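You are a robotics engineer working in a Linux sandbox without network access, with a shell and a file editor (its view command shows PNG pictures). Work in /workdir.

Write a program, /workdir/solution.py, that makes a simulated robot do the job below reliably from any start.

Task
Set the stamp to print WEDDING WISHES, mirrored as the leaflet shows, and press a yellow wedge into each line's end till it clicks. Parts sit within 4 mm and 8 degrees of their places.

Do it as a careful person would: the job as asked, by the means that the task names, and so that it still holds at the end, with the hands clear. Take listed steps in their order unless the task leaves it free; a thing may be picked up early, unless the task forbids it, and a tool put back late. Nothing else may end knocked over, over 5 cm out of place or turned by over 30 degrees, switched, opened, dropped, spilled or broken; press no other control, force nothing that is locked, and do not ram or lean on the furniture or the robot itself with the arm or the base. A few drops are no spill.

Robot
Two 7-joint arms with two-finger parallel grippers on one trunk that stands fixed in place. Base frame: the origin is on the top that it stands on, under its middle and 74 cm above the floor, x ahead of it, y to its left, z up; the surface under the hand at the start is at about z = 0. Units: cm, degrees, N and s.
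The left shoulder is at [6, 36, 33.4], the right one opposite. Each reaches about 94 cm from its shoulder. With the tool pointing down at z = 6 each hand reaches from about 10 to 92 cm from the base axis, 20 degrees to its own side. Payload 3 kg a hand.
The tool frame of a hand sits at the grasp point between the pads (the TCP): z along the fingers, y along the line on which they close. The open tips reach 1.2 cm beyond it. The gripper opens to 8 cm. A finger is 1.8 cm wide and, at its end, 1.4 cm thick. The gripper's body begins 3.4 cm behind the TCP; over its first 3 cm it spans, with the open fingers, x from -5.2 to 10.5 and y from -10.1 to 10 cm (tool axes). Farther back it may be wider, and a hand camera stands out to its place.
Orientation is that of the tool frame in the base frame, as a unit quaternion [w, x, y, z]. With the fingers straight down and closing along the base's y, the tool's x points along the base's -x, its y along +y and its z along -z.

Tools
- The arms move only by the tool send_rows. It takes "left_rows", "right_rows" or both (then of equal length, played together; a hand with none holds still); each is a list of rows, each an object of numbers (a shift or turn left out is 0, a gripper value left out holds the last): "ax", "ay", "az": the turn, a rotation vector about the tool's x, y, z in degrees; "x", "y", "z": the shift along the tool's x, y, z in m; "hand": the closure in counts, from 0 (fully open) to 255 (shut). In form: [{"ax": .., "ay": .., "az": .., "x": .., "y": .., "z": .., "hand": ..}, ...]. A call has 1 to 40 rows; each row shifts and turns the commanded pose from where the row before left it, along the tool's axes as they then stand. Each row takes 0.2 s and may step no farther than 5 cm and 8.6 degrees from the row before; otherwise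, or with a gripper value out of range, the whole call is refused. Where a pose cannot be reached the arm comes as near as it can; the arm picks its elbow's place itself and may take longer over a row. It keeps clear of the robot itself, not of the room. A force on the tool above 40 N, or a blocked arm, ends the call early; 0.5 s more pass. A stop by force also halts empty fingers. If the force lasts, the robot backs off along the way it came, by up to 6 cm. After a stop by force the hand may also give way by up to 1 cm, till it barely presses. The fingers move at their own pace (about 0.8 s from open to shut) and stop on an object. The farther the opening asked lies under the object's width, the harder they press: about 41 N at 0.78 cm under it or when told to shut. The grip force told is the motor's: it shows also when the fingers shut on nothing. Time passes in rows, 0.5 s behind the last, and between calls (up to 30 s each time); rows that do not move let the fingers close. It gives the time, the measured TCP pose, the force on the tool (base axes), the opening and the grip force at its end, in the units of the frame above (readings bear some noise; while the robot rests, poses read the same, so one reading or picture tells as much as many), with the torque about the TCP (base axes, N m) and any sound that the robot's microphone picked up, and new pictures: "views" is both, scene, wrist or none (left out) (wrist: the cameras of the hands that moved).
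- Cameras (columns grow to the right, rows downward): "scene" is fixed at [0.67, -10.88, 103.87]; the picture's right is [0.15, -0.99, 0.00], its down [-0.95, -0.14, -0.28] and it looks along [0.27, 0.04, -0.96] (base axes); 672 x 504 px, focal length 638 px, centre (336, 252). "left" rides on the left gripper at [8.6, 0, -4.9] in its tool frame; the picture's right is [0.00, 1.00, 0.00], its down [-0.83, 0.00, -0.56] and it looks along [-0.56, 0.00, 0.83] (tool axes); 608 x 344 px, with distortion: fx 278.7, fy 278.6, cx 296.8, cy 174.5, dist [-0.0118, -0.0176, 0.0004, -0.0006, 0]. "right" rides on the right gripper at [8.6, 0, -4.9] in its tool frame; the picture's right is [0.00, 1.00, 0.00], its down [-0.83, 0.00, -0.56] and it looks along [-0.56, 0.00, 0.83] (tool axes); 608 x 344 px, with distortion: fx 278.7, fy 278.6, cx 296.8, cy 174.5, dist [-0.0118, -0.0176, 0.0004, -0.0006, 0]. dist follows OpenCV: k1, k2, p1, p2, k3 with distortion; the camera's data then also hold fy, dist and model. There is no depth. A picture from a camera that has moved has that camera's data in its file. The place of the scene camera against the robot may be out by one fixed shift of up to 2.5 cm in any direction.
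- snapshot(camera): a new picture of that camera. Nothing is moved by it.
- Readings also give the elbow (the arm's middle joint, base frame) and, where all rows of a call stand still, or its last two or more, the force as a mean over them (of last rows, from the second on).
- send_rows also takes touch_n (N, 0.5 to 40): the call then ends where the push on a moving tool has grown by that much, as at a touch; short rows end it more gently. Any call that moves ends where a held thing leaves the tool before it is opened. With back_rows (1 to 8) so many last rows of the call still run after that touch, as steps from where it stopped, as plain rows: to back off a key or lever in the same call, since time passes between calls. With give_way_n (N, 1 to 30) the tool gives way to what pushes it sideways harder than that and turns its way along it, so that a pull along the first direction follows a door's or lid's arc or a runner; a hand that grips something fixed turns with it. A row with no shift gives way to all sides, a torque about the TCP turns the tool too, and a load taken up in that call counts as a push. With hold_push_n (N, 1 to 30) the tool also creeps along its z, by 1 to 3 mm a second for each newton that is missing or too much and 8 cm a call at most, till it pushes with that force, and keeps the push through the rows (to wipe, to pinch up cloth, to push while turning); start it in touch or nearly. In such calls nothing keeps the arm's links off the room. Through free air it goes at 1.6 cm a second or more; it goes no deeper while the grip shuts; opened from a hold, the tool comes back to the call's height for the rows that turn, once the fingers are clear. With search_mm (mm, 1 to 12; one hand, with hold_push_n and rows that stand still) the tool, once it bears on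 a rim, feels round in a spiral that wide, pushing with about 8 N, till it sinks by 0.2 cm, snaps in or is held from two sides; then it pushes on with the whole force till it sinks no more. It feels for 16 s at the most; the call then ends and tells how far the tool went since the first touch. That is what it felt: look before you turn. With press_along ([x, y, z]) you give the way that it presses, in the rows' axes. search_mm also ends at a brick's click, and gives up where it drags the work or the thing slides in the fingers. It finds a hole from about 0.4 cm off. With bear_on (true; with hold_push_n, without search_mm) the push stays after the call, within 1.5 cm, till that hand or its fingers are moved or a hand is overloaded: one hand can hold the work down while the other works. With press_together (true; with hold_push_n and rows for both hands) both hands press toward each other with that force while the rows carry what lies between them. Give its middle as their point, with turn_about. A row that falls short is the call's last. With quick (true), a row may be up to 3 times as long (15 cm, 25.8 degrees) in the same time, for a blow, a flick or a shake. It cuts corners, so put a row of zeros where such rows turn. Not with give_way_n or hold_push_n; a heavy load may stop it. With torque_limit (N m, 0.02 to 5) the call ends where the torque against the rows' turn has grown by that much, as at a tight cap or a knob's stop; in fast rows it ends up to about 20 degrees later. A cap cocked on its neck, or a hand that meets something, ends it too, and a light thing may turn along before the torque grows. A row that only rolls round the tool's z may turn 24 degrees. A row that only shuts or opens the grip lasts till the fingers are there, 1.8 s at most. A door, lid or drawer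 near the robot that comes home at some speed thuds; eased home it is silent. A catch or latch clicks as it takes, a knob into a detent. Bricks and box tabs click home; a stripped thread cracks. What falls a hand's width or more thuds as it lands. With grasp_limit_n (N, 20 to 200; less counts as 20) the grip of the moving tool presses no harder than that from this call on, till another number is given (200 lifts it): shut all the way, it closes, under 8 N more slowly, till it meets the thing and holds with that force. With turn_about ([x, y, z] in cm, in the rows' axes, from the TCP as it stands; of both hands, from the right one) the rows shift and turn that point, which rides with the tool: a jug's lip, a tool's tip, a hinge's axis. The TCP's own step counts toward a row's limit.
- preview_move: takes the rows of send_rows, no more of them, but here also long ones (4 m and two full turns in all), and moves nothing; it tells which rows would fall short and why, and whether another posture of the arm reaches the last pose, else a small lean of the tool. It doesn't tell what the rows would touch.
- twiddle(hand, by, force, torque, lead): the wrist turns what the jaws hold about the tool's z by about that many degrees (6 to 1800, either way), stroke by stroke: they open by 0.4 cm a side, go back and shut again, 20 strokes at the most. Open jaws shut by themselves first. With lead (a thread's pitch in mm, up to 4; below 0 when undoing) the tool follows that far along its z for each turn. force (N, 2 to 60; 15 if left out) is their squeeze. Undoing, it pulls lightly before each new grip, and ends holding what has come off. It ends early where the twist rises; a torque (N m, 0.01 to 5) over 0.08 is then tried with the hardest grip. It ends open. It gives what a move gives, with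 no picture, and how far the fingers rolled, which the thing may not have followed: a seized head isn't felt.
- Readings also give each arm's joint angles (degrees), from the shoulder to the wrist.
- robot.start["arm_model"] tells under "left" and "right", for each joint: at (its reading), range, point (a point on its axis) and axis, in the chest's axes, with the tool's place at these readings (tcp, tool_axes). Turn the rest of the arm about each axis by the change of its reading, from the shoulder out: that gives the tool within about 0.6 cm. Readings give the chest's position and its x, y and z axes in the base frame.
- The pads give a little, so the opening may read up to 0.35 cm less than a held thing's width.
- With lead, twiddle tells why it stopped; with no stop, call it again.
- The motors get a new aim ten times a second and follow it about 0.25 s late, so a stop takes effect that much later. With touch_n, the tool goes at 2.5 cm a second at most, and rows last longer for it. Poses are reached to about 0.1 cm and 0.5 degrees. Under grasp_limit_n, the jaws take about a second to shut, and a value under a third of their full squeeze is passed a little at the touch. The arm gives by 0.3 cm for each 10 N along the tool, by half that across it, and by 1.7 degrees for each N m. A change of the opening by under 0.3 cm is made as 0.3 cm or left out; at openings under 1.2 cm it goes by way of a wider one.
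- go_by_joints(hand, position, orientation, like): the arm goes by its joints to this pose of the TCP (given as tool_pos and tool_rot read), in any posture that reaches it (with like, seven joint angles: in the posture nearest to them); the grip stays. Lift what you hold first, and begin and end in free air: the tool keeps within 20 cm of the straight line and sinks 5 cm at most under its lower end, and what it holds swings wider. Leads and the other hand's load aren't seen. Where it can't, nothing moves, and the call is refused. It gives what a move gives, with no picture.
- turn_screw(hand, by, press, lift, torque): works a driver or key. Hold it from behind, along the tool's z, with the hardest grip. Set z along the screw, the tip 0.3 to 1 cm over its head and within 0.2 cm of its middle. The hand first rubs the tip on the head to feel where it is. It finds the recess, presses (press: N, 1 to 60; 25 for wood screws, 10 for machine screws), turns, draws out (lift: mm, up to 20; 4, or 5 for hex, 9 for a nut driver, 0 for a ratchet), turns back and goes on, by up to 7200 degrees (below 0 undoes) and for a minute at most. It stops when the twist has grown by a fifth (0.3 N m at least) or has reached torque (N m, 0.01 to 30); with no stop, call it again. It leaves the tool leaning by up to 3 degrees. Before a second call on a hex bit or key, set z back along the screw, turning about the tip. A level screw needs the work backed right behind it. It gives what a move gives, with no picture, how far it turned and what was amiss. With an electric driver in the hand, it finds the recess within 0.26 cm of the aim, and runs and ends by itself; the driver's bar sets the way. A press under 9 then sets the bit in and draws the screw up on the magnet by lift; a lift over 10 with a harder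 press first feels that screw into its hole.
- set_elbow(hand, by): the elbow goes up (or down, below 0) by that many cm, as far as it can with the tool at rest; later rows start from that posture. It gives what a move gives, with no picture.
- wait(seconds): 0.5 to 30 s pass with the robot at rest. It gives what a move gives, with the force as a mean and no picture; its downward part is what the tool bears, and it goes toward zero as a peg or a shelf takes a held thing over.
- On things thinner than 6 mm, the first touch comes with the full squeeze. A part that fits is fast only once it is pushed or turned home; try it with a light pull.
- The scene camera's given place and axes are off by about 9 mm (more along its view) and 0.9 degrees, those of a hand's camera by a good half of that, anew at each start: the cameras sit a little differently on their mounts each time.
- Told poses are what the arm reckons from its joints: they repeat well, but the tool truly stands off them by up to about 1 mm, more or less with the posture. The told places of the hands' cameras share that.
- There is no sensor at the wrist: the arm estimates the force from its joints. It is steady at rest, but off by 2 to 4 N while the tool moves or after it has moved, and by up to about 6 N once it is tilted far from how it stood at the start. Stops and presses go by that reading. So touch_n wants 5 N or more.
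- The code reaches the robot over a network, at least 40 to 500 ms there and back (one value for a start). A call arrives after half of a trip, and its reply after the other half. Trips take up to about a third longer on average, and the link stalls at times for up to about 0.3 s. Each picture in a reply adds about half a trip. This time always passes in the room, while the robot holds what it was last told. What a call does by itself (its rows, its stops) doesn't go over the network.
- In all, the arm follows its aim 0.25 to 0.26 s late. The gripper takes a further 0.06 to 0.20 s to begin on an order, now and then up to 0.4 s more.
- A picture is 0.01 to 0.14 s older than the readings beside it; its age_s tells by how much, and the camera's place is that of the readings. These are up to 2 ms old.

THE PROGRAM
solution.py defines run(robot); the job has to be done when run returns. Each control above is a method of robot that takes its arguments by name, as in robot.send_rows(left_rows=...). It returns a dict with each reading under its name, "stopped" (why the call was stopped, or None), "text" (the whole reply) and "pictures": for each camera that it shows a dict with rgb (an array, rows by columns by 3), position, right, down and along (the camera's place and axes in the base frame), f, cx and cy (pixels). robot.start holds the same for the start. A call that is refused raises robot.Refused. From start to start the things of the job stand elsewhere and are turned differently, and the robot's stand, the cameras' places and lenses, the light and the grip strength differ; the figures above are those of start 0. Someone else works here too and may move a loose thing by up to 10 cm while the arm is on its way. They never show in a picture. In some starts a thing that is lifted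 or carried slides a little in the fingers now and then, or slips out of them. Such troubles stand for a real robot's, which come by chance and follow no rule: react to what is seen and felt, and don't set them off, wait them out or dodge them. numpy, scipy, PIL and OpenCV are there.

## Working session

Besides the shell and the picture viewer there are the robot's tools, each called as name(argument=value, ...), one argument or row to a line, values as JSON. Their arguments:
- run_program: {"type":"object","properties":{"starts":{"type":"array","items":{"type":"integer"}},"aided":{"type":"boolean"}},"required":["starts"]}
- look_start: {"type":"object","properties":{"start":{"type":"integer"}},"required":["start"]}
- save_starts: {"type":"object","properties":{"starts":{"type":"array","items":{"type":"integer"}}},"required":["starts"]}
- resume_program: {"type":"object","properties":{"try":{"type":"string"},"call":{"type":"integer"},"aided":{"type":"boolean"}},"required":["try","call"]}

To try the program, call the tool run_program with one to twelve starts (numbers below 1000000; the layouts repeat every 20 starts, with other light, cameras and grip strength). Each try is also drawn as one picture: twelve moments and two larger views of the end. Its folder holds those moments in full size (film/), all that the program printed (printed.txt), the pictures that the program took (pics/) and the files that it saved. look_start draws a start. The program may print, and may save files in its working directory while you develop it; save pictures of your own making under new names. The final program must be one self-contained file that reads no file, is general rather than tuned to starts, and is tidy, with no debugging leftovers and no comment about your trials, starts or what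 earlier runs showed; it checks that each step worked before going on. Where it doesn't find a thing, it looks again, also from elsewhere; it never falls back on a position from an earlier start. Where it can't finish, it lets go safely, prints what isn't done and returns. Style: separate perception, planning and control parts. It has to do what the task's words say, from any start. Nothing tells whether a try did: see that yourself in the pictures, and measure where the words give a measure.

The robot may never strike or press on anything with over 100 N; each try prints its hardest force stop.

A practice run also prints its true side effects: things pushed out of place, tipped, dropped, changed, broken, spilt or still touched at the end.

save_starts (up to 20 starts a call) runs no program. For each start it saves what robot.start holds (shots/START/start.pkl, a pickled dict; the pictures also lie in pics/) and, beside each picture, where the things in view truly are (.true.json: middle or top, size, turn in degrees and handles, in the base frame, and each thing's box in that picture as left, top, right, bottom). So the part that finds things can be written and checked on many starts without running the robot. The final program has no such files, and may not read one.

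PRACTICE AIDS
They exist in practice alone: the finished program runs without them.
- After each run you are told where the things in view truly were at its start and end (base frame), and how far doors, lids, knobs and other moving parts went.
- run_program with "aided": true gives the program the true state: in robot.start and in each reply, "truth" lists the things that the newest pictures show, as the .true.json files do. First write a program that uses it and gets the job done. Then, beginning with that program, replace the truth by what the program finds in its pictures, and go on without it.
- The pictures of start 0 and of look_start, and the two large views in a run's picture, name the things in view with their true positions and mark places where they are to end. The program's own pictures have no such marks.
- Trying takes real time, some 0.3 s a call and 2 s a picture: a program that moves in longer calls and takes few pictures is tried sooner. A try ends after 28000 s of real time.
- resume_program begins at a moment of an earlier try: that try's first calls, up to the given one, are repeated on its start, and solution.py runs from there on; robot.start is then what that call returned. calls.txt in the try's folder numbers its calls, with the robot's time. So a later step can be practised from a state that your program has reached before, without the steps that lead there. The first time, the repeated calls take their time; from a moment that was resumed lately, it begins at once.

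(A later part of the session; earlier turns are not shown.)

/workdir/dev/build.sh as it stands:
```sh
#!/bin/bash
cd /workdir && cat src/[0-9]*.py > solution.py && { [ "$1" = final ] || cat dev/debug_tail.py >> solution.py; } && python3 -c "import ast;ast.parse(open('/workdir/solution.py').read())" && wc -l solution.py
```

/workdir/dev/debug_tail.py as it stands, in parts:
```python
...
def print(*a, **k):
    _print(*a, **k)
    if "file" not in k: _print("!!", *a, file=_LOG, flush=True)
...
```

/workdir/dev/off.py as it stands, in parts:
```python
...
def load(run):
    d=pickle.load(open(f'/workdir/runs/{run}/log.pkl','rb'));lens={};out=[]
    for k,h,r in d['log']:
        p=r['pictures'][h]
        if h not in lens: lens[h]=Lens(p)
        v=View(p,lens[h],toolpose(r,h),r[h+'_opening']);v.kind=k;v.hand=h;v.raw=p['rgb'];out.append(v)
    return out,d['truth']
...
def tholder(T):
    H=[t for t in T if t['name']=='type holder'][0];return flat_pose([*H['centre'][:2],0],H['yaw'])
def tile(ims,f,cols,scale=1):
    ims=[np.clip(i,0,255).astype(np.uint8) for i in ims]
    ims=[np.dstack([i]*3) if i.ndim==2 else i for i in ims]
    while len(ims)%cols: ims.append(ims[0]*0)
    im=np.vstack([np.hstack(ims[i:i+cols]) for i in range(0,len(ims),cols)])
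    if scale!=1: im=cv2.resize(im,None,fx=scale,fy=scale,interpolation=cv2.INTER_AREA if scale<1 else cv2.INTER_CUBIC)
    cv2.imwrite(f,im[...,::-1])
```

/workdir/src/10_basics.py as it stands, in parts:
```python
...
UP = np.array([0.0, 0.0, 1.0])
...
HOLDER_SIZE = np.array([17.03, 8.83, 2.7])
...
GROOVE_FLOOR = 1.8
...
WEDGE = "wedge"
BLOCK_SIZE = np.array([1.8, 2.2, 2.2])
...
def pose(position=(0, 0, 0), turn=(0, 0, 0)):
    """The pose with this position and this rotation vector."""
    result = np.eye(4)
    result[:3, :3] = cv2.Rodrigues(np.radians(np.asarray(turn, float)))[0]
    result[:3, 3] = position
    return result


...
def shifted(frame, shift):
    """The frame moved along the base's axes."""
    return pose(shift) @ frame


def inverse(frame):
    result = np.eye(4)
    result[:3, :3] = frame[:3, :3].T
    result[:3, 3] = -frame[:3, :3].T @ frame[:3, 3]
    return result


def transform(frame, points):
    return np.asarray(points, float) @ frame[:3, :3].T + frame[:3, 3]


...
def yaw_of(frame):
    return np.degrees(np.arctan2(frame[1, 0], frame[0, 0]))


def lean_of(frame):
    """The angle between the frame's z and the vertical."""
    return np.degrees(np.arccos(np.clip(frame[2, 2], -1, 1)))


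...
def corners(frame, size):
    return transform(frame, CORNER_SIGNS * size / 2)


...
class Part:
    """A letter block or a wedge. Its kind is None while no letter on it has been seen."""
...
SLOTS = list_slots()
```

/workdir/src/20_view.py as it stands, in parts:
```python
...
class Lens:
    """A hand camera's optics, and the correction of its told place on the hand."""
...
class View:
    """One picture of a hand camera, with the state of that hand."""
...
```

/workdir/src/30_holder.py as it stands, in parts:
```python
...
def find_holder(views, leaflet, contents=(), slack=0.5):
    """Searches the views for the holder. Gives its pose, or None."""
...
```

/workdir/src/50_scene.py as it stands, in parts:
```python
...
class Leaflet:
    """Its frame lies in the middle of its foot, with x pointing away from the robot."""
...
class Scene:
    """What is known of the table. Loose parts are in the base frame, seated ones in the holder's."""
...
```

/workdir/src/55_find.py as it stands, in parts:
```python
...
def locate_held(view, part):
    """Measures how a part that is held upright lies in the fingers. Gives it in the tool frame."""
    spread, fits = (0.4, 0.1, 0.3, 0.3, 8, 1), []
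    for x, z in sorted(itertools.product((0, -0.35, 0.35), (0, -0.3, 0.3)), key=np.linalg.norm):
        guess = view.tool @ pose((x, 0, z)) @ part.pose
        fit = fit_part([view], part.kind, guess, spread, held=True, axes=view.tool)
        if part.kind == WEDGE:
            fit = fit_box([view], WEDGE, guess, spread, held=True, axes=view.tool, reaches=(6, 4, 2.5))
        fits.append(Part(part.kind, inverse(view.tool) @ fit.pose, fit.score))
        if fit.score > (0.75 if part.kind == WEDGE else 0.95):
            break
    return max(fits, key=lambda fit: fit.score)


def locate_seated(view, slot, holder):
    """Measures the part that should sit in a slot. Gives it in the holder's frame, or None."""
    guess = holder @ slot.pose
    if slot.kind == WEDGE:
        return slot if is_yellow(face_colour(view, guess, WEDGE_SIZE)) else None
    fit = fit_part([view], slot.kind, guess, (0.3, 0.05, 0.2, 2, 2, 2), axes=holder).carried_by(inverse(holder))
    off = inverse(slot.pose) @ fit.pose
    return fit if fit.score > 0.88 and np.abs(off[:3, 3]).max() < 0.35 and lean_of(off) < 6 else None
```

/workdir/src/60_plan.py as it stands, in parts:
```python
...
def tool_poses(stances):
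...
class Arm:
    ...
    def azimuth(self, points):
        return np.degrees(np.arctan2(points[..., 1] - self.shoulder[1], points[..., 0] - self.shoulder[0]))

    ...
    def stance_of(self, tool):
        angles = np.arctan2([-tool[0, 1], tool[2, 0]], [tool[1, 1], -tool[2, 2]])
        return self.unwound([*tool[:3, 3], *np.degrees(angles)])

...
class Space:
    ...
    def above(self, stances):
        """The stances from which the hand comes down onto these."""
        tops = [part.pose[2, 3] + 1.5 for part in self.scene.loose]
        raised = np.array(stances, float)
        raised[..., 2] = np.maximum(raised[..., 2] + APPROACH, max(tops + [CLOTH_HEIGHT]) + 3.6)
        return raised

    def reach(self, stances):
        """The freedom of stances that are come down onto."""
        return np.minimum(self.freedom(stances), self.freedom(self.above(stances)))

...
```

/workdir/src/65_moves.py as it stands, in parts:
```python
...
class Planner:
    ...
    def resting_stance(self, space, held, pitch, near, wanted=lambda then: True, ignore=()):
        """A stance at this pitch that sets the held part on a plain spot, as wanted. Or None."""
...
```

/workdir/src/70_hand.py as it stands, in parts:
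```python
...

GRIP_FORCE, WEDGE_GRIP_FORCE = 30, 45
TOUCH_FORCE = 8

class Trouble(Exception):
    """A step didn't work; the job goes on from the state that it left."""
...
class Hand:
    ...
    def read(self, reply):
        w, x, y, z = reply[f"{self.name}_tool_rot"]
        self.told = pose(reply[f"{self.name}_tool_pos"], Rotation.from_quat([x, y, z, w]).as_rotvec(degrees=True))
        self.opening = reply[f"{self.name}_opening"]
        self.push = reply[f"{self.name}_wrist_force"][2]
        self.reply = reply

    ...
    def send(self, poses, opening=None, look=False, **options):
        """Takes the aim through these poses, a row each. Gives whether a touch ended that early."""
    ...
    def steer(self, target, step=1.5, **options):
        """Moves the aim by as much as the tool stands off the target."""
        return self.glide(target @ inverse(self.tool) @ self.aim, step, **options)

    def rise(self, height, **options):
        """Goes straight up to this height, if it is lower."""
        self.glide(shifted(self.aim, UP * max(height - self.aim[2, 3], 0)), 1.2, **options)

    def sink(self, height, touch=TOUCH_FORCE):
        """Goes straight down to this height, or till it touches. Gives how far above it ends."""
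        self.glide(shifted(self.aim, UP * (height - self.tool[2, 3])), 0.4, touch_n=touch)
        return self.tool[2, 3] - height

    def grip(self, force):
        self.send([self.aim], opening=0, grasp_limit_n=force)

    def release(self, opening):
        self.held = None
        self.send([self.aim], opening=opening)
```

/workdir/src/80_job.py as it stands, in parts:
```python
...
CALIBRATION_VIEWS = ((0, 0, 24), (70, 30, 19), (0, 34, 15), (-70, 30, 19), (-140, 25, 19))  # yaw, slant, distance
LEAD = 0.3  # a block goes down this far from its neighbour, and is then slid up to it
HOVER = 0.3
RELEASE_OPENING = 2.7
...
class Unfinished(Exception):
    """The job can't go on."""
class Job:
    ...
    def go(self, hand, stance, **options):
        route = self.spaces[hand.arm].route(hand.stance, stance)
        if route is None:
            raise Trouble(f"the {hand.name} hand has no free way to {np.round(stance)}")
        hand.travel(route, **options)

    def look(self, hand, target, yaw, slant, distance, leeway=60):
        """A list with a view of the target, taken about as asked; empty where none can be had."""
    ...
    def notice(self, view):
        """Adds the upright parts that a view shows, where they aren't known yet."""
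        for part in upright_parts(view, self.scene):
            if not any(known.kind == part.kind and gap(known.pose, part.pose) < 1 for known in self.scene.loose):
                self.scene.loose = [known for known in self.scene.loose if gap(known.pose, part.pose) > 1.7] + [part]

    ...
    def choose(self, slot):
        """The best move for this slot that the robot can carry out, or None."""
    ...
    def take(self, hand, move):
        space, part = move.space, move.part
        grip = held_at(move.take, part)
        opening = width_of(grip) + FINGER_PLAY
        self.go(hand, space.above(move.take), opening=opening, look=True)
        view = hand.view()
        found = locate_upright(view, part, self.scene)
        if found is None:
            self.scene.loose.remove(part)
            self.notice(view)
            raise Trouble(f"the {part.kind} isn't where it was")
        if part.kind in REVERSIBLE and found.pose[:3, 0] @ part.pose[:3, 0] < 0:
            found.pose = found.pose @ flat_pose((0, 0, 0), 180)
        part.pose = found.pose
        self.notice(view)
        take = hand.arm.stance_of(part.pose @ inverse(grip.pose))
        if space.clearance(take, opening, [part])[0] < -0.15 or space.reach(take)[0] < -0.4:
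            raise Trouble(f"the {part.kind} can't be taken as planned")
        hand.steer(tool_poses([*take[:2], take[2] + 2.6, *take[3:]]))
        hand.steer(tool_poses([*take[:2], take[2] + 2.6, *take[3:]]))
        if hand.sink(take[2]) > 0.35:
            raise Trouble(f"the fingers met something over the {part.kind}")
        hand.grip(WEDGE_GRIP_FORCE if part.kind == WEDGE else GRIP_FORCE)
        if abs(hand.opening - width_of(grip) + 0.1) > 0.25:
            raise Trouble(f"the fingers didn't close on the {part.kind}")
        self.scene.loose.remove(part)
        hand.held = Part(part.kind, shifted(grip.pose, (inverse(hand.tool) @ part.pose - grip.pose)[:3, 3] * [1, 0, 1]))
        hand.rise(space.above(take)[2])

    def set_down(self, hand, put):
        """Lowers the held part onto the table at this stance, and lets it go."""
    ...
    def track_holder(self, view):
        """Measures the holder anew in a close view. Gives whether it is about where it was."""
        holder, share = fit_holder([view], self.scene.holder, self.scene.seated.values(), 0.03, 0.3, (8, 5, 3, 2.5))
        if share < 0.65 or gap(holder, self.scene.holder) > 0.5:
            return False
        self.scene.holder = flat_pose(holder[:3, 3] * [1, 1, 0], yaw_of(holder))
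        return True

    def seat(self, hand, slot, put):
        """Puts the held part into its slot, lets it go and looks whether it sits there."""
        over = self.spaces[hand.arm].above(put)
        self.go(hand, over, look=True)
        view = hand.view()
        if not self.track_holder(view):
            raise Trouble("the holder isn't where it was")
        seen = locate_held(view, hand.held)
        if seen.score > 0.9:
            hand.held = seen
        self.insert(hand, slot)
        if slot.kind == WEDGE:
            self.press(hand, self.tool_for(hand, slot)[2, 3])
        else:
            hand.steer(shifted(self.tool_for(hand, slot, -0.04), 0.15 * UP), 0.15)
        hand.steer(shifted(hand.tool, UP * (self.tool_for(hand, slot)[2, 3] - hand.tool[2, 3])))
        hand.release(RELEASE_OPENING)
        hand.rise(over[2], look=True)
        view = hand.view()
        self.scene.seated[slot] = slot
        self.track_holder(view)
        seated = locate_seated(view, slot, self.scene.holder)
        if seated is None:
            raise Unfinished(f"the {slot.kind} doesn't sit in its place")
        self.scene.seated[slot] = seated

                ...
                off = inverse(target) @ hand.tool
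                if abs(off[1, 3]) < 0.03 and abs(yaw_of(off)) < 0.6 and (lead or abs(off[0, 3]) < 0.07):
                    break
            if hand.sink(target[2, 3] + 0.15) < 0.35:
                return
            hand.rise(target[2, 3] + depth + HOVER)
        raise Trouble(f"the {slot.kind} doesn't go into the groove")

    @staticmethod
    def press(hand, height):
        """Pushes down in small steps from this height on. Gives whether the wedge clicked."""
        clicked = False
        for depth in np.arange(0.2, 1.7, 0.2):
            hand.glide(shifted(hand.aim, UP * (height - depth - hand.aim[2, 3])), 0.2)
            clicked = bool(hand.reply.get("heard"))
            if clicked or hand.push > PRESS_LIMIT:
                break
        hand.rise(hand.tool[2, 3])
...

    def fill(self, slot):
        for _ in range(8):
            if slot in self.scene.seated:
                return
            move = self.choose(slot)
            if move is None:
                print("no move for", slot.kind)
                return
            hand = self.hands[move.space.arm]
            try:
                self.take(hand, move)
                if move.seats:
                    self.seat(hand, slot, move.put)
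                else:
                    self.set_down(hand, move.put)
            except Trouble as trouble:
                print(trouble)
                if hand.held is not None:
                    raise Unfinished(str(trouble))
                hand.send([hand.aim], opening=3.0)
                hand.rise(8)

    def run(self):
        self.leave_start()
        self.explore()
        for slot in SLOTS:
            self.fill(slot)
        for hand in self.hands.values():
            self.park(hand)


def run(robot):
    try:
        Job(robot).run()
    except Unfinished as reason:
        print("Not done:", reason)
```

```bash
cd /workdir && cut -c1-200 runs/011_start4/log.txt
```

```text
      #1 t1.4 r 4r [39.01, -35.02, 28.04, 0.11, -0.11] o8.0 F[1.1, -0.4, 2.4] j[1, -36, 1, 161, 0, 55, 1] de0   
      #2 t2.7 l 4r [38.98, 1.59, 28.03, 0.0, -0.11] o8.0 F[0.6, -0.4, 1.5] j[37, -9, 9, 136, 2, 52, 45] de1   
      #3 t6.5 l 15r [29.9, 55.95, 37.98, 39.77, 0.15] o0.0 F[1.0, 0.1, 1.3] j[-2, -53, -30, 150, -24, 80, 24] de17   
      #5 t8.3 r 6r [45.35, -43.09, 21.11, -0.07, 33.94] o0.0 F[0.0, 2.2, 1.4] j[-4, 5, -5, 130, -4, 79, -6] de0   
    view0 right held None
      #7 t9.9 r 5r [31.34, -43.04, 21.16, 0.0, 33.97] o0.0 F[2.3, 2.9, 1.3] j[-5, -18, -6, 155, -8, 76, -6] de1   
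    view1 right held None
      #9 t12.0 r 7r [31.36, -20.07, 21.14, 0.03, 34.08] o0.0 F[1.7, 0.1, -0.3] j[13, -13, 12, 151, 16, 75, 14] de1   
    view2 right held None
      #11 t13.7 r 5r [44.38, -20.03, 21.13, 0.0, 34.08] o0.0 F[1.0, -0.5, 0.4] j[9, 6, 9, 128, 9, 79, 14] de1   
    view3 right held None
      #12 t17.6 r 16r [29.88, -56.09, 38.04, -40.24, 0.33] o0.0 F[0.7, 1.6, 0.6] j[-20, -47, -16, 151, -12, 76, 12] de8   
      #14 t21.1 l 14r [45.3, 42.93, 21.08, -0.25, 34.19] o0.0 F[1.3, 1.6, 0.8] j[27, 6, -35, 130, -2, 79, -8] de2   
    view4 left held None
      #16 t23.0 l 5r [31.31, 42.99, 21.16, -0.11, 34.08] o0.0 F[1.1, 0.5, -0.2] j[24, -21, -36, 155, -16, 78, 2] de7   
    view5 left held None
      #18 t25.1 l 7r [31.35, 19.97, 21.17, -0.25, 34.08] o0.0 F[0.0, 1.5, 0.7] j[44, -14, -20, 151, 10, 73, 20] de3   
    view6 left held None
      #20 t26.7 l 5r [44.41, 20.02, 21.18, -0.11, 34.08] o0.0 F[1.2, 2.1, 0.8] j[40, 7, -22, 127, 12, 80, 11] de1   
    view7 left held None
  = find_holder (view0, view1, view2, view3, view4, view5, view6, view7) [29.2, -7.44, -0.0] yaw 33.2 lean 0.0 [0.1s]
> calibrate  left (view4, view5, view6, view7)
      #22 t29.7 l 10r [31.26, -11.34, 17.9, -61.9, 33.85] o0.0 F[0.4, 0.7, 1.2] j[63, 29, -1, 99, 1, 86, 0] de0   
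    view8 left held None
      #24 t32.7 l 12r [27.91, -7.68, 13.76, 8.37, 4.02] o0.0 F[0.2, -0.2, 1.1] j[69, 10, -6, 139, 9, 33, 64] de1   
    view9 left held None
      #26 t35.8 l 12r [29.29, -7.62, 10.31, -62.01, -0.06] o0.0 F[-0.1, -0.1, 1.2] j[63, 15, -1, 139, 1, 26, -1] de0   
    view10 left held None
      #28 t38.9 l 12r [30.0, -6.51, 13.82, -131.69, 4.05] o0.0 F[0.4, 0.0, 1.3] j[54, 10, 7, 139, -9, 33, -63] de1   
    view11 left held None
      #30 t42.0 l 12r [29.51, -7.58, 13.83, -201.86, 9.02] o0.0 F[-0.2, 0.2, 1.4] j[46, 9, 14, 142, -20, 23, -123] de1   
    view12 left held None
  = calibrate (view8, view9, view10, view11, view12, view6, view7) ([29.13, -7.15, 0.0] yaw 33.5 lean 0.0, (1.00, 0.99, 0.99, 0.99, 0.99, 0.96, 1.00)) [0.3s]
> calibrate  right (view0, view1, view2, view3)
      #31 t49.9 l 35r [30.0, 56.09, 38.01, 40.24, 0.4] o0.0 F[-0.2, 0.0, 0.7] j[-29, -46, -9, 151, -6, 75, 7] de4   
      #33 t53.7 r 16r [31.85, -3.79, 17.83, 51.2, 33.85] o0.0 F[0.6, -0.9, 1.7] j[29, 11, 23, 128, -4, 76, 4] de2   
    view13 right held None
      #35 t56.8 r 12r [27.95, -6.85, 13.67, -18.99, 4.03] o0.0 F[1.1, 0.4, 0.9] j[27, -8, 28, 161, 16, 28, 59] de2   
    view14 right held None
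      #37 t59.8 r 12r [29.28, -7.06, 10.27, 51.08, 0.05] o0.0 F[0.1, 2.1, 0.8] j[27, 1, 24, 161, 0, 18, 0] de0   
    view15 right held None
      #39 t62.9 r 12r [29.84, -8.28, 13.65, 121.29, 3.94] o0.0 F[-0.4, 0.0, 0.1] j[30, -7, 21, 162, -3, 26, -68] de1   
    view16 right held None
      #41 t66.0 r 12r [29.45, -7.17, 13.76, 191.05, 9.21] o0.0 F[0.8, 2.6, 0.4] j[36, -8, 15, 165, -15, 16, -126] de1   
    view17 right held None
  = calibrate (view13, view14, view15, view16, view17, view2, view3) ([29.12, -7.11, 0.0] yaw 33.6 lean 0.0, (0.98, 0.99, 1.00, 0.99, 0.98, 1.00, 0.99)) [0.2s]
  = merge_sightings (D[36.01, -46.58, 1.5] turn[-0.0, -0.0, -90.3] s0.98, S[29.01, -46.57, 1.5] turn[0.0, 0.0, 99.4] s0.98, W[29.03, -39.58, 1.5] turn[0.0, 0.0, -85.8] s0.98, H[36.0, -39.58, 1.5] turn
  = choose  right W[51.34, -41.31, 1.1] turn[-0.0, -0.0, -170.8] s0.98 [51.58, -41.27, 2.47, 9.23, 0.0] > [32.88, -2.15, 4.27, 213.56, 0.0] seats=True [0.1s]
> take  right right W[51.34, -41.31, 1.1] turn[-0.0, -0.0, -170.8] s0.98 [51.58, -41.27, 2.47, 9.23, 0.0] > [32.88, -2.15, 4.27, 213.56, 0.0] seats=True
      #43 t73.9 r 28r [51.58, -41.32, 7.66, 9.18, 0.02] o3.0 F[0.9, 0.8, 1.9] j[3, 16, -8, 145, 6, 20, -20] de2   
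    view18 right held None
  = locate_upright view18 W[51.34, -41.25, 1.1] turn[-0.0, -0.0, -170.2] s0.99 [0.0s]
      #44 t74.9 r 2r [51.58, -41.22, 5.03, 9.64, 0.09] o3.0 F[0.8, -0.6, 1.8] j[1, 20, -6, 144, 8, 16, -22] de2   
      #45 t75.7 r 1r [51.59, -41.21, 5.12, 10.33, -0.08] o3.0 F[1.1, 0.8, 2.1] j[2, 20, -7, 144, 7, 16, -22] de2   
      #46 t77.6 r 7r [51.67, -41.2, 2.44, 10.21, -0.09] o3.0 F[1.0, 2.1, 3.4] j[0, 25, -5, 143, 9, 13, -23] de2   
      #47 t78.8 r 1r [51.66, -41.21, 2.44, 10.21, -0.09] o2.11 F[1.0, 2.1, 3.7] j[0, 25, -5, 143, 9, 13, -23] de2   
      #48 t80.3 r 5r [51.6, -41.19, 7.63, 10.21, -0.08] o2.11 F[2.1, 2.4, 4.7] j[2, 16, -8, 145, 6, 20, -21] de1   
> seat  right W[6.12, 2.06, 2.9] turn[0.0, 0.0, 0.0] s0.00 [32.88, -2.15, 4.27, 213.56, 0.0]
      #49 t89.0 r 40r [32.93, -2.14, 8.81, 213.24, 0.22] o2.11 F[1.6, -0.7, 1.9] j[13, 13, 35, 149, -22, 21, -146] de5   
    view19 right held W[0.33, 0.0, 1.34] turn[180.0, -0.0, 0.0] s0.00
  = track_holder  True [0.0s]
  = locate_held view19 W[0.45, 0.03, 1.33] turn[-180.0, 0.3, -0.1] s0.99 [0.0s]
> insert  right W[6.12, 2.06, 2.9] turn[0.0, 0.0, 0.0] s0.00
      #50 t90.4 r 4r [32.38, -2.43, 5.47, 213.83, 0.33] o2.11 F[1.6, 0.7, 2.0] j[18, 19, 27, 148, -32, 17, -138] de6   
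      #51 t91.6 r 3r [32.4, -2.4, 4.39, 213.83, -0.25] o2.11 F[0.6, 2.0, 0.0] j[19, 21, 26, 148, -34, 16, -137] de7   
      #52 t92.7 r 3r [32.69, -2.2, 4.38, 213.24, 0.33] o2.11 F[0.3, 0.8, 0.3] j[20, 21, 25, 147, -35, 16, -136] de7   
      #53 t93.5 r 1r [32.69, -2.21, 4.25, 213.24, 0.33] o2.11 F[0.2, 0.2, 0.6] j[20, 22, 24, 147, -35, 16, -136] de7   
      #54 t94.9 r 1r [32.69, -2.21, 4.25, 213.24, 0.33] o2.72 F[0.3, 0.2, 0.7] j[20, 22, 24, 147, -35, 16, -136] de7   
      #55 t96.5 r 5r [32.71, -2.22, 8.81, 213.24, 0.33] o2.72 F[0.3, 3.7, 3.1] j[12, 13, 36, 150, -23, 21, -145] de5   
    view20 right held None
  = track_holder  True [0.0s]
  = locate_seated view20 W[6.14, 2.04, 2.94] turn[0.8, 0.7, 0.0] s0.99 [0.0s]
  = choose  right E[32.01, 11.01, 1.5] turn[-0.0, -0.0, -111.9] s0.99 [32.1, 11.24, 2.87, 68.08, 0.0] > [31.35, -3.1, 4.27, 213.62, 0.0] seats=True [0.0s]
> take  right right E[32.01, 11.01, 1.5] turn[-0.0, -0.0, -111.9] s0.99 [32.1, 11.24, 2.87, 68.08, 0.0] > [31.35, -3.1, 4.27, 213.62, 0.0] seats=True
      #57 t101.6 r 22r [32.09, 11.21, 7.6, 67.98, 0.06] o3.0 F[1.2, 1.1, 1.3] j[53, 24, 8, 129, -7, 27, -2] de2   
    view21 right held None
  = locate_upright view21 E[32.06, 11.01, 1.5] turn[-0.0, -0.0, -111.1] s0.99 [0.0s]
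      #58 t102.7 r 2r [32.16, 11.25, 5.52, 68.97, -0.19] o3.0 F[1.7, 1.9, 2.0] j[53, 27, 8, 128, -8, 24, -3] de2   
      #59 t103.5 r 1r [32.18, 11.22, 5.41, 68.97, 0.16] o3.0 F[0.7, 1.2, 1.9] j[53, 28, 7, 128, -8, 25, -2] de2   
      #60 t105.4 r 7r [32.17, 11.18, 2.9, 68.97, 0.16] o3.0 F[1.5, 0.6, 0.7] j[54, 31, 6, 127, -9, 22, -2] de2   
      #61 t106.6 r 1r [32.17, 11.18, 2.91, 68.97, 0.22] o2.11 F[1.6, 0.5, 1.0] j[54, 31, 6, 127, -9, 22, -2] de2   
      #62 t107.9 r 4r [32.12, 11.19, 7.66, 68.97, 0.16] o2.11 F[0.3, 1.1, 1.7] j[52, 24, 8, 129, -8, 27, -3] de2   
> seat  right E[4.32, 2.06, 2.9] turn[0.0, 0.0, 0.0] s0.00 [31.35, -3.1, 4.27, 213.62, 0.0]
      #63 t112.9 r 22r [31.34, -3.11, 8.73, 213.94, 0.08] o2.11 F[0.3, 0.3, 1.1] j[11, 12, 37, 152, -22, 20, -146] de5   
    view22 right held E[0.19, 0.0, 1.41] turn[180.0, -0.0, 0.0] s0.00
  = track_holder  True [0.0s]
  = locate_held view22 E[0.44, 0.03, 1.29] turn[179.9, 0.7, -1.3] s0.99 [0.0s]
> insert  right E[4.32, 2.06, 2.9] turn[0.0, 0.0, 0.0] s0.00
      #64 t114.3 r 4r [30.96, -3.45, 5.36, 214.19, -0.67] o2.11 F[0.4, -0.8, 0.8] j[16, 18, 30, 151, -31, 16, -139] de7   
      #65 t115.0 r 1r [30.9, -3.35, 5.51, 215.02, -1.01] o2.11 F[0.9, 0.0, 0.6] j[16, 18, 30, 151, -32, 17, -140] de7   
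      #66 t115.8 r 1r [30.98, -3.33, 5.37, 214.55, -1.01] o2.11 F[0.8, 0.7, 1.4] j[16, 18, 30, 151, -32, 17, -139] de7   
      #67 t117.0 r 3r [31.02, -3.29, 4.36, 214.55, -1.01] o2.11 F[0.3, 0.5, 2.6] j[18, 20, 27, 150, -35, 16, -137] de7   
      #68 t117.9 r 2r [31.18, -3.23, 4.35, 214.55, -0.88] o2.11 F[1.0, 1.4, 2.3] j[18, 20, 27, 150, -34, 15, -137] de7   
      #69 t118.7 r 1r [31.19, -3.22, 4.33, 214.55, -0.73] o2.11 F[0.8, 0.8, 6.0] j[18, 20, 27, 150, -35, 15, -137] de7   
      #70 t119.8 r 1r [31.2, -3.21, 4.18, 214.55, -0.73] o2.7 F[-0.4, 1.6, 1.9] j[18, 21, 27, 150, -35, 15, -137] de7   
      #71 t121.4 r 5r [31.21, -3.24, 8.82, 214.55, -0.73] o2.7 F[1.3, 1.1, 0.8] j[8, 12, 40, 152, -20, 20, -148] de5   
    view23 right held None
  = track_holder  True [0.0s]
  = locate_seated view23 E[4.22, 2.09, 3.05] turn[0.4, -1.1, 0.2] s0.99 [0.0s]
  = choose  right D[37.98, 21.71, 1.5] turn[0.0, 0.0, 152.0] s0.99 [38.2, 21.59, 2.87, 151.96, 0.0] > [29.88, -4.1, 4.27, 33.66, 0.0] seats=True [0.0s]
> take  right right D[37.98, 21.71, 1.5] turn[0.0, 0.0, 152.0] s0.99 [38.2, 21.59, 2.87, 151.96, 0.0] > [29.88, -4.1, 4.27, 33.66, 0.0] seats=True
      #73 t124.1 r 10r [38.15, 21.59, 7.68, 151.98, 0.14] o3.0 F[1.0, 0.4, 0.2] j[43, 41, 19, 101, -20, 42, -79] de6   
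    view24 right held None
  = locate_upright view24 D[38.01, 21.75, 1.5] turn[0.0, 0.0, 152.0] s0.99 [0.0s]
      #74 t125.1 r 2r [38.26, 21.59, 5.48, 152.09, -0.19] o3.0 F[1.0, 1.2, 3.2] j[43, 44, 19, 100, -20, 39, -79] de6   
      #75 t125.9 r 1r [38.25, 21.67, 5.49, 152.12, 0.14] o3.0 F[1.5, 0.8, 2.6] j[44, 44, 19, 100, -20, 40, -79] de6   
      #76 t127.9 r 7r [38.22, 21.64, 2.8, 152.12, 0.14] o3.0 F[0.2, 0.3, 2.2] j[44, 47, 18, 99, -22, 38, -78] de6   
      #77 t129.2 r 1r [38.21, 21.64, 2.82, 152.12, 0.14] o2.11 F[-0.2, 0.7, 3.0] j[44, 47, 18, 99, -22, 38, -78] de6   
      #78 t130.8 r 5r [38.24, 21.63, 7.72, 152.12, 0.14] o2.11 F[1.6, 2.5, 1.3] j[43, 41, 20, 100, -20, 42, -79] de6   
> seat  right D[2.53, 2.06, 2.9] turn[0.0, 0.0, 0.0] s0.00 [29.88, -4.1, 4.27, 33.66, 0.0]
      #79 t134.9 r 18r [29.91, -4.2, 8.8, 33.83, -0.25] o2.11 F[1.6, 1.7, 2.1] j[52, 7, 0, 156, 0, 17, 20] de0   
    view25 right held D[-0.23, 0.0, 1.32] turn[0.0, 180.0, 0.0] s0.00
  = track_holder  True [0.0s]
  = locate_held view25 D[-0.29, -0.08, 1.34] turn[0.7, -179.9, 0.1] s0.96 [0.0s]
> insert  right D[2.53, 2.06, 2.9] turn[0.0, 0.0, 0.0] s0.00
      #80 t136.4 r 4r [29.58, -4.23, 6.06, 33.83, -0.58] o2.13 F[-1.1, -3.5, 17.5] j[53, 12, 0, 156, -1, 11, 21] de0   
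      #81 t137.1 r 1r [29.58, -4.28, 5.57, 34.3, -0.11] o2.13 F[-5.0, -4.2, 23.4] j[52, 13, 1, 156, -1, 11, 20] de0   
      #82 t138.1 r 3r [29.63, -4.25, 5.61, 34.3, -0.03] o2.13 F[1.5, 1.3, 5.0] j[52, 13, 1, 156, -1, 11, 19] de0  stopped in row 2 (right hand): the force on the tool changed by as much as was asked; 
      #83 t138.9 r 1r [29.67, -4.25, 5.61, 34.44, 0.51] o2.11 F[0.1, 1.4, 7.2] j[52, 13, 1, 155, -1, 12, 19] de0   
      #84 t139.7 r 1r [29.61, -4.25, 5.55, 33.83, -0.43] o2.11 F[1.5, 0.4, 8.9] j[52, 13, 1, 156, -1, 11, 20] de0   
      #85 t140.4 r 1r [29.58, -4.22, 5.54, 34.19, -0.08] o2.11 F[0.5, 0.3, 11.1] j[53, 13, 0, 156, -1, 11, 20] de0   
      #86 t141.4 r 3r [29.52, -4.23, 5.58, 34.19, -0.19] o2.11 F[0.2, 1.7, 5.4] j[53, 13, 0, 156, -2, 11, 20] de0  stopped in row 2 (right hand): the force on the tool changed by as much as was asked;
      #87 t142.1 r 1r [29.45, -4.26, 5.56, 34.19, -0.19] o2.11 F[0.3, 1.8, 3.8] j[53, 13, 0, 156, -2, 11, 21] de0   
      #88 t142.9 r 1r [29.64, -4.31, 5.56, 34.44, 0.22] o2.11 F[-1.9, 1.6, 7.3] j[52, 13, 1, 156, 0, 12, 19] de0   
      #89 t143.7 r 1r [29.63, -4.33, 5.52, 33.94, -0.58] o2.11 F[-2.3, 1.1, 11.6] j[53, 13, 0, 156, -1, 10, 20] de0   
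      #90 t144.7 r 3r [29.62, -4.33, 5.54, 33.94, -0.72] o2.11 F[-0.6, 0.9, 6.1] j[53, 13, 0, 156, -2, 10, 21] de0  stopped in row 2 (right hand): the force on the tool changed by as much as was asked
      #91 t145.4 r 1r [29.64, -4.34, 5.55, 33.97, -0.19] o2.11 F[-1.1, 1.8, 6.3] j[53, 13, 0, 156, -2, 11, 21] de0   
      #92 t146.2 r 1r [29.63, -4.28, 5.53, 33.83, -0.23] o2.11 F[-0.7, -1.0, 9.5] j[53, 13, 0, 156, -2, 11, 21] de0   
      #93 t146.9 r 1r [29.53, -4.16, 5.57, 33.97, 0.0] o2.11 F[0.9, -3.6, 9.4] j[52, 13, 1, 156, -1, 11, 20] de0   
      #94 t147.9 r 3r [29.51, -4.15, 5.59, 33.83, -0.11] o2.11 F[-1.6, -1.9, 6.2] j[53, 13, 1, 156, -1, 11, 20] de0  stopped in row 2 (right hand): the force on the tool changed by as much as was aske
      #95 t148.6 r 1r [29.51, -4.14, 5.59, 33.83, -0.22] o2.11 F[-1.5, -1.7, 5.9] j[53, 13, 1, 156, -1, 11, 20] de0   
      #96 t149.4 r 1r [29.56, -4.42, 5.33, 34.55, 0.4] o2.11 F[-0.7, 0.3, -0.2] j[51, 13, 2, 156, 0, 11, 19] de0   
      #97 t150.2 r 1r [29.72, -4.4, 5.49, 33.94, -0.44] o2.11 F[-1.8, -0.6, 3.3] j[53, 13, 0, 156, -1, 11, 20] de0   
      #98 t151.4 r 3r [29.73, -4.42, 4.97, 33.94, -0.33] o2.11 F[-1.2, 0.2, 3.3] j[52, 14, 0, 156, -2, 10, 20] de0  stopped in row 3 (right hand): the force on the tool changed by as much as was asked
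      #99 t152.2 r 1r [29.74, -4.4, 5.4, 33.94, -0.44] o2.11 F[0.6, 0.2, 1.1] j[52, 13, 0, 156, -2, 10, 20] de0   
!! the D doesn't go into the groove
!! Not done: the D doesn't go into the groove
!! seated 2 views 26 real 137s
```

```bash
cd /workdir && ls runs/011_start4/film runs/011_start4/pics | tail -22; cat > dev/rv.py <<'E'
from off import *
def load_views(run):
    d=pickle.load(open(glob.glob(f'/workdir/runs/{run}*/views.pkl')[0],'rb'));out=[];L={}
    for n,r in enumerate(d['views']):
        p=dict(r['pic']);p['rgb']=cv2.imdecode(p['rgb'],1)
        import copy
        if r['hand'] not in L: L[r['hand']]=Lens(p)
        l=copy.copy(L[r['hand']]);l.correction=r['corr'];l.floor=r['floor']
        v=View(p,l,r['told'],r['opening']);v.raw=p['rgb'];v.r=r;v.n=n;v.hand=r['hand']
        v.heldpart=Part(*r['held']) if r['held'] else None
        if v.heldpart: v.held=corners(v.heldpart.pose,v.heldpart.size+.3)
        out.append(v)
    return out,d
def scene_of(v,d):
    sc=Scene();r=v.r;sc.holder=r['holder'];sc.leaflet=Leaflet(r['leaflet']);sc.loose=[Part(*p) for p in r['loose']]
    sc.seated={SLOTS[k]:Part(*p) for k,p in r['seated'].items()};sc.levels=d['levels']/10;sc.heights=d['heights']/10
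    return sc
if __name__=='__main__':
    V,d=load_views(sys.argv[1]);cols=int(sys.argv[2]);sc=float(sys.argv[3])
    tile([V[int(k)].raw for k in sys.argv[4:]],'/workdir/tmp/g.png',cols,sc)
E
cd dev && python3 rv.py 011_start4 2 1.3 20 22 23 25
```

```text
046_right.json
046_right.png
048_right.json
048_right.png
051_right.json
051_right.png
053_right.json
053_right.png
061_right.json
061_right.png
069_right.json
069_right.png
071_right.json
071_right.png
079_right.json
079_right.png
088_right.json
088_right.png
091_right.json
091_right.png
098_right.json
098_right.png
```

View /workdir/tmp/g.png

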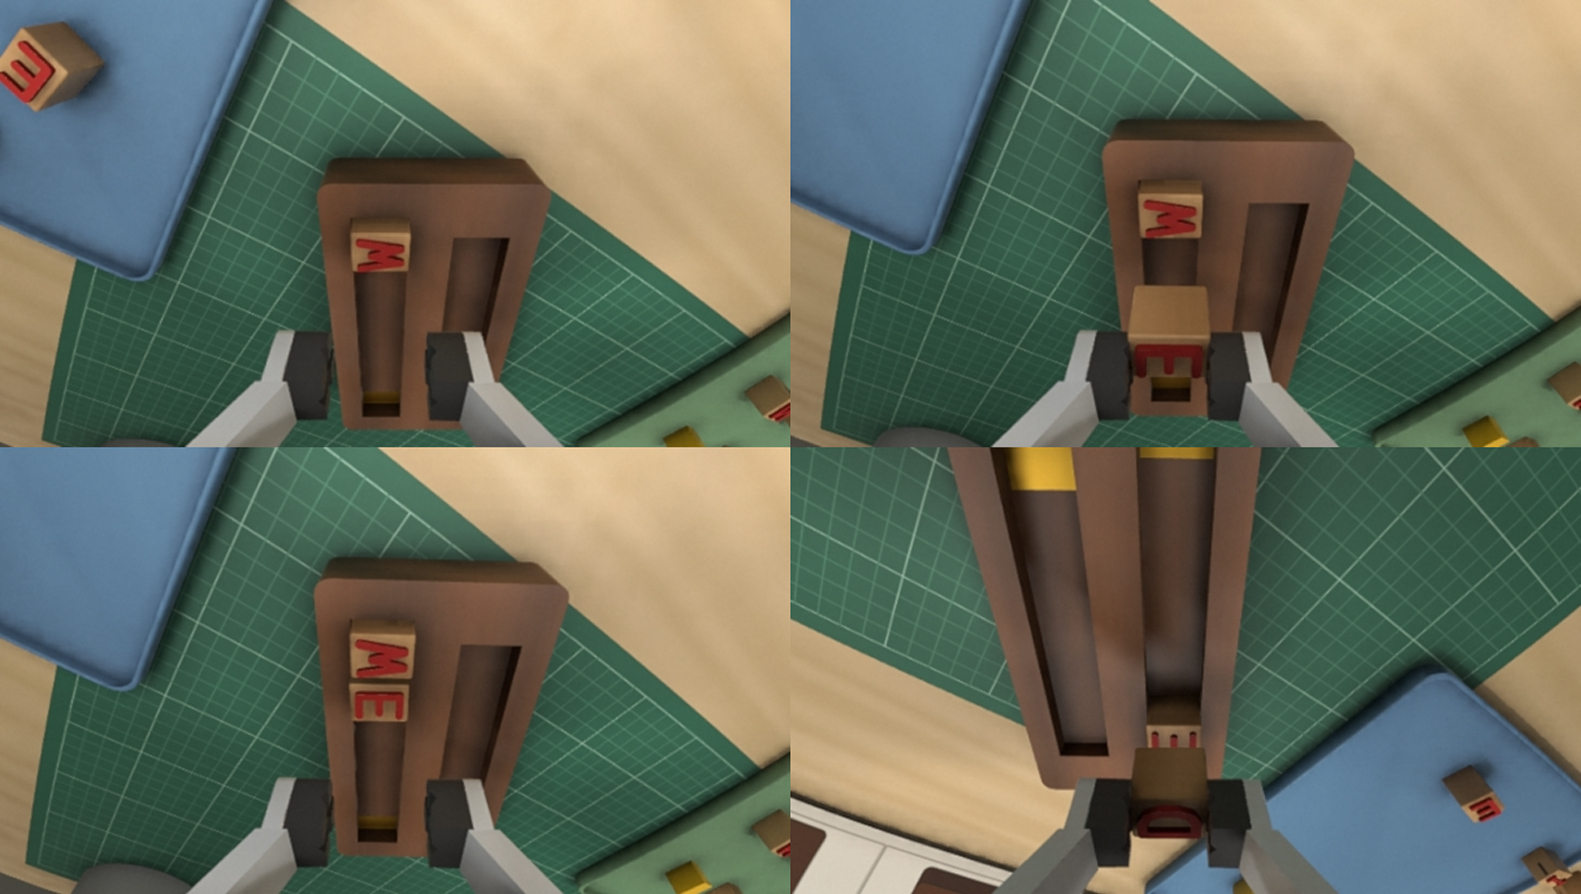

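View /workdir/runs/011_start4/film.png

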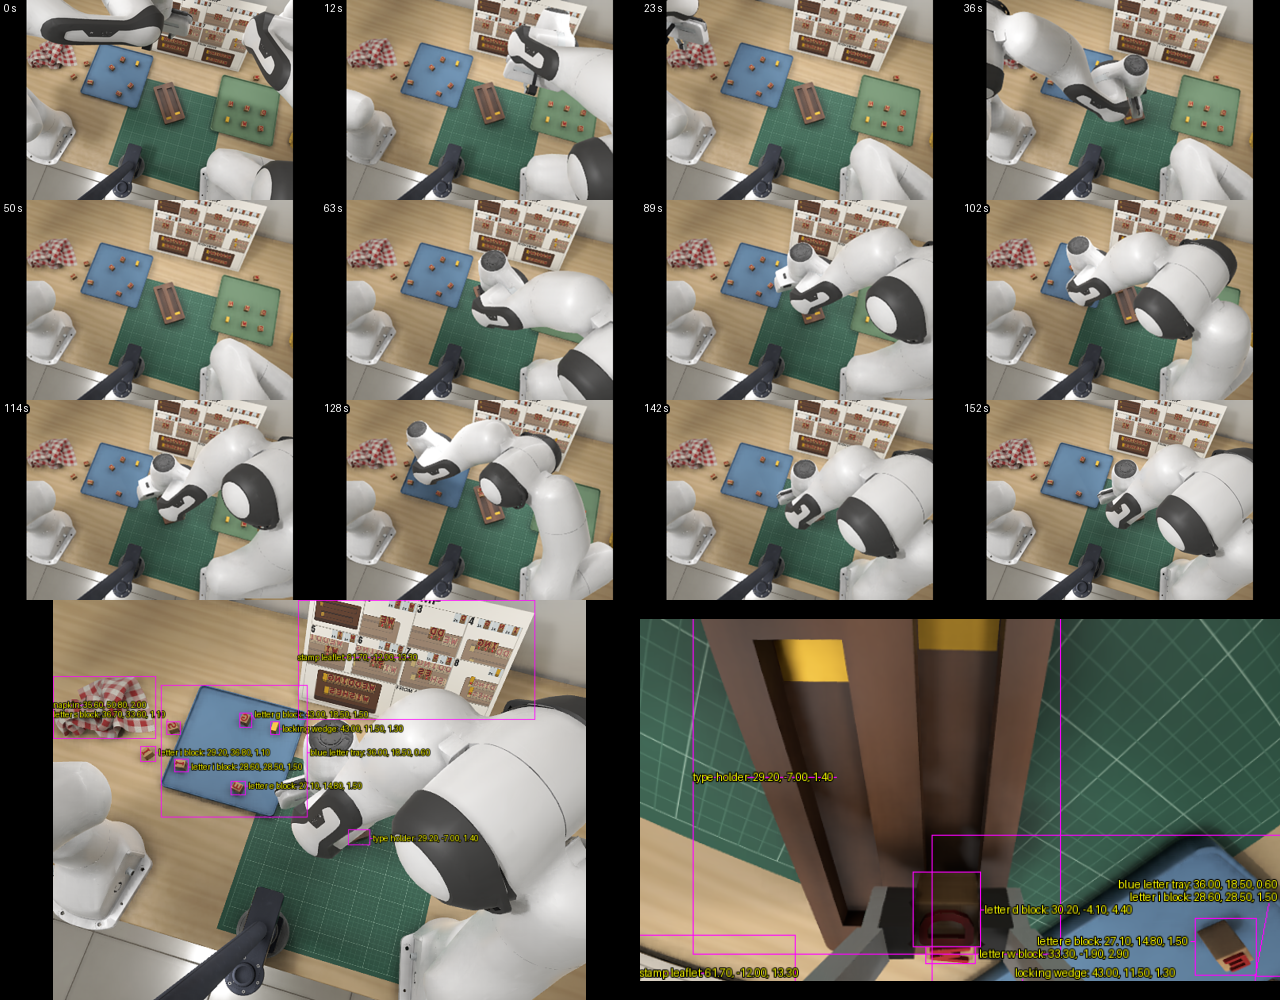

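```bash
cd /workdir/dev && python3 - <<'E'
from rv import *
V,d=load_views('011_start4')
for n in (19,20,22,23,25):
    v=V[n];T=v.r['truth'];H=tholder(T);print(n,'holder',H[:2,3],yaw_of(H).round(1),'est',v.r['holder'][:2,3].round(2),yaw_of(v.r['holder']).round(1),'floor',v.lens.floor.round(2))
    for t in T:
        if 'block' in t['name'] and np.linalg.norm(np.array(t['centre'][:2])-H[:2,3])<9:
            print('   ',t['name'],t['centre'],t['yaw'],t['tilt'],t['foot_top_z'],'inH',transform(inverse(H),t['centre']).round(2),'inTool',transform(inverse(v.tool),t['centre']).round(2),{k:x for k,x in t.items() if k not in ('name','centre','size','yaw','tilt','foot_top_z','box')})
E
cd /workdir; ls runs/011_start4/film; python3 -c "
import cv2
a=cv2.imread('/workdir/runs/011_start4/pics/'+sorted(__import__('os').listdir('/workdir/runs/011_start4/pics'))[-1]);print(a.shape)"
```

```text
19 holder [29.1 -7. ] 34.0 est [29.12 -7.11] 33.6 floor -0.0
    letter w block [33.3, -1.9, 7.5] 34.0 1 [6.3, 8.6] inH [6.33 1.88 7.5 ] inTool [0.44 0.   1.31] {}
20 holder [29.1 -7. ] 34.0 est [29.1  -7.09] 33.6 floor -0.0
    letter w block [33.1, -2.0, 2.9] 34.0 0 [1.8, 4.0] inH [6.11 1.91 2.9 ] inTool [0.41 0.02 5.91] {}
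22 holder [29.1 -7. ] 34.0 est [29.1  -7.07] 33.6 floor -0.0
    letter e block [31.6, -3.0, 7.3] 34.0 1 [6.2, 8.4] inH [4.31 1.92 7.3 ] inTool [0.28 0.05 1.43] {}
    letter w block [33.1, -2.0, 2.9] 34.0 0 [1.8, 4.0] inH [6.11 1.91 2.9 ] inTool [2.07 0.05 5.83] {}
23 holder [29.1 -7. ] 33.0 est [29.14 -7.11] 34.2 floor -0.0
    letter e block [31.4, -3.1, 2.9] 34.0 0 [1.8, 4.0] inH [4.05 2.02 2.9 ] inTool [0.31 0.03 5.92] {}
    letter w block [33.1, -2.0, 2.9] 34.0 0 [1.8, 4.0] inH [6.08 2.01 2.9 ] inTool [2.34 0.09 5.89] {}
25 holder [29.1 -7. ] 33.0 est [29.13 -7.08] 33.7 floor -0.0
    letter e block [31.4, -3.1, 2.9] 34.0 0 [1.8, 4.0] inH [4.05 2.02 2.9 ] inTool [-1.82  0.08  5.91] {}
    letter d block [30.3, -3.9, 7.4] 34.0 0 [6.3, 8.5] inH [2.69 1.95 7.4 ] inTool [-0.48  0.03  1.4 ] {}
    letter w block [33.1, -2.0, 2.9] 34.0 0 [1.8, 4.0] inH [6.08 2.01 2.9 ] inTool [-3.85  0.05  5.92] {}
00_0s.png
01_12s.png
02_23s.png
03_36s.png
04_50s.png
05_63s.png
06_89s.png
07_102s.png
08_114s.png
09_128s.png
10_142s.png
11_152s.png
(344, 608, 3)
```

```bash
cd /workdir && python3 - <<'E'
p='src/55_find.py';s=open(p).read()
s=s.replace("(0.3, 0.05, 0.2, 2, 2, 2)","(0.4, 0.05, 0.02, 1, 1, 2)").replace("np.abs(off[:3, 3]).max() < 0.35 and lean_of(off) < 6","np.abs(off[:3, 3]).max() < 0.7 and lean_of(off) < 6")
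s=s.replace("spread, fits = (0.4, 0.1, 0.3, 0.3, 8, 1), []","spread, fits = (0.2, 0.05, 0.08, 0.3, 3, 0.3), []")
open(p,'w').write(s)
p='src/70_hand.py';s=open(p).read()
s=s.replace("GRIP_FORCE, WEDGE_GRIP_FORCE = 30, 45\n","")
s=s.replace('''    def grip(self, force):
        self.send([self.aim], opening=0, grasp_limit_n=force)
''','''    def grip(self):
        self.send([self.aim], opening=0, grasp_limit_n=50)
''')
open(p,'w').write(s)
p='src/80_job.py';s=open(p).read()
s=s.replace("LEAD = 0.3  # a block goes down this far from its neighbour, and is then slid up to it","LEADS = {False: 0.6, True: 0.3}  # a block or a wedge comes down this far short of its place")
s=s.replace('''        hand.steer(tool_poses([*take[:2], take[2] + 2.6, *take[3:]]))
        hand.steer(tool_poses([*take[:2], take[2] + 2.6, *take[3:]]))
''','''        hand.steer(tool_poses([*take[:2], take[2] + 2.6, *take[3:]]))
''')
s=s.replace("hand.grip(WEDGE_GRIP_FORCE if part.kind == WEDGE else GRIP_FORCE)","hand.grip()")
a=s.index("    def seat(self, hand, slot, put):");b=s.index("    @staticmethod\n    def press")
s=s[:a]+'''    def find_holder_again(self, hand):
        """Looks for the holder from above, round where it was."""
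        views, place = [], self.scene.holder[:3, 3]
        for shift in ((3, 0, 0), (-6, 0, 0), (10, 0, 0), (0, 12, 0), (0, -12, 0)):
            views += self.look(hand, place + shift, 0, 0, 28)
            holder = find_holder(views, self.scene.leaflet, self.scene.seated.values(), 0.1) if views else None
            if holder is not None:
                self.scene.holder = holder
                return
        raise Unfinished("the holder can't be found")

    def seat(self, hand, slot):
        """Puts the held part into its slot, lets it go and looks whether it sits there."""
        space = self.spaces[hand.arm]
        for _ in range(3):
            put = hand.arm.stance_of(self.tool_for(hand, slot, LEADS[slot.kind == WEDGE]))
            if space.reach(put)[0] < -0.6:
                raise Trouble(f"the place of the {slot.kind} is out of this hand's reach")
            self.go(hand, space.above(put), look=True)
            view = hand.view()
            if self.track_holder(view):
                break
            self.find_holder_again(hand)
        else:
            raise Trouble("the holder doesn't show well")
        seen = locate_held(view, hand.held)
        if seen.score > 0.9:
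            hand.held = seen
        self.insert(hand, slot)
        if slot.kind == WEDGE:
            print("click", self.press(hand, self.tool_for(hand, slot)[2, 3]))
        else:
            ends_line = SLOTS[SLOTS.index(slot) + 1].pose[1, 3] != slot.pose[1, 3]
            hand.steer(shifted(self.tool_for(hand, slot, -0.15 if ends_line else 0.0), 0.15 * UP), 0.25)
        hand.release(RELEASE_OPENING)
        hand.rise(space.above(put)[2], look=True)
        view = hand.view()
        self.scene.seated[slot] = slot
        self.track_holder(view)
        seated = locate_seated(view, slot, self.scene.holder)
        if seated is None:
            raise Unfinished(f"the {slot.kind} doesn't sit in its place")
        self.scene.seated[slot] = seated

    def tool_for(self, hand, slot, back=0.0, aside=0.0):
        """The tool's pose with the held part in its slot, or so far back along the line and aside."""
        return self.scene.holder @ slot.pose @ pose((-back, aside, 0)) @ inverse(hand.held.pose)

    def insert(self, hand, slot):
        """Lowers the held part into the groove, trying a little aside where it meets the rim."""
        wedge, depth = slot.kind == WEDGE, HOLDER_SIZE[2] - GROOVE_FLOOR
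        target = self.tool_for(hand, slot, LEADS[wedge])
        hand.steer(shifted(target, (BLOCK_SIZE[2] + 0.6) * UP))
        if hand.sink(target[2, 3] + depth + HOVER) > 0.3:
            raise Trouble(f"the {slot.kind} met something over the groove")
        for forward, aside in ((0, 0), (1, 0.07), (1, -0.07), (-1, 0.07), (-1, -0.07), (2, 0.14), (2, -0.14)):
            for dither in (0, 0, 0.04, -0.04, 0.07):
                target = self.tool_for(hand, slot, (0 if wedge else LEADS[wedge]) - 0.1 * forward + dither, aside)
                hand.steer(shifted(target, (depth + HOVER) * UP), 0.5)
                off = inverse(target) @ hand.tool
                if abs(off[1, 3]) < 0.035 and abs(yaw_of(off)) < 0.7 and abs(off[0, 3]) < (0.08 if wedge else 0.15):
                    break
            if hand.sink(target[2, 3] + 0.15) < 0.35:
                return
            hand.rise(target[2, 3] + depth + HOVER)
        raise Trouble(f"the {slot.kind} doesn't go into the groove")

'''+s[b:]
a=s.index("    def fill(self, slot):");b=s.index("    def run(self):")
s=s[:a]+'''    def search(self, hand, place):
        """Looks for parts from above, round a place."""
        for shift in ((3, 0, 0), (-6, 0, 0), (10, 0, 0)):
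            for view in self.look(hand, np.array([*place[:2], 0]) + shift, hand.arm.azimuth(place), 0, 22):
                self.notice(view)
            if not self.missing():
                return

    def missing(self):
        known = self.scene.loose + list(self.scene.seated.values())
        return Counter(slot.kind for slot in SLOTS) - Counter(part.kind for part in known)

    def recover(self, hand, trouble):
        """Frees the hand after a step that didn't work, and looks for what has gone missing."""
        space, place = self.spaces[hand.arm], hand.stance
        if isinstance(trouble, Dropped) or hand.held is None:
            hand.release(RELEASE_OPENING)
        hand.rise(space.above(np.zeros(5))[2] + 1.2)
        if hand.held is not None:
            put = self.planner.resting_stance(space, hand.held, place[4], place)
            self.set_down(hand, put)
        if self.missing():
            self.search(hand, place)

    def fill(self, slot):
        for _ in range(8):
            if slot in self.scene.seated:
                return
            move = self.choose(slot)
            if move is None:
                print("no move for", slot.kind)
                return
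            hand = self.hands[move.space.arm]
            try:
                self.take(hand, move)
                if move.seats:
                    self.seat(hand, slot)
                else:
                    self.set_down(hand, move.put)
            except Trouble as trouble:
                print(trouble)
                self.recover(hand, trouble)

'''+s[b:]
open(p,'w').write(s)
E
dev/build.sh
```

```text
1741 solution.py
```

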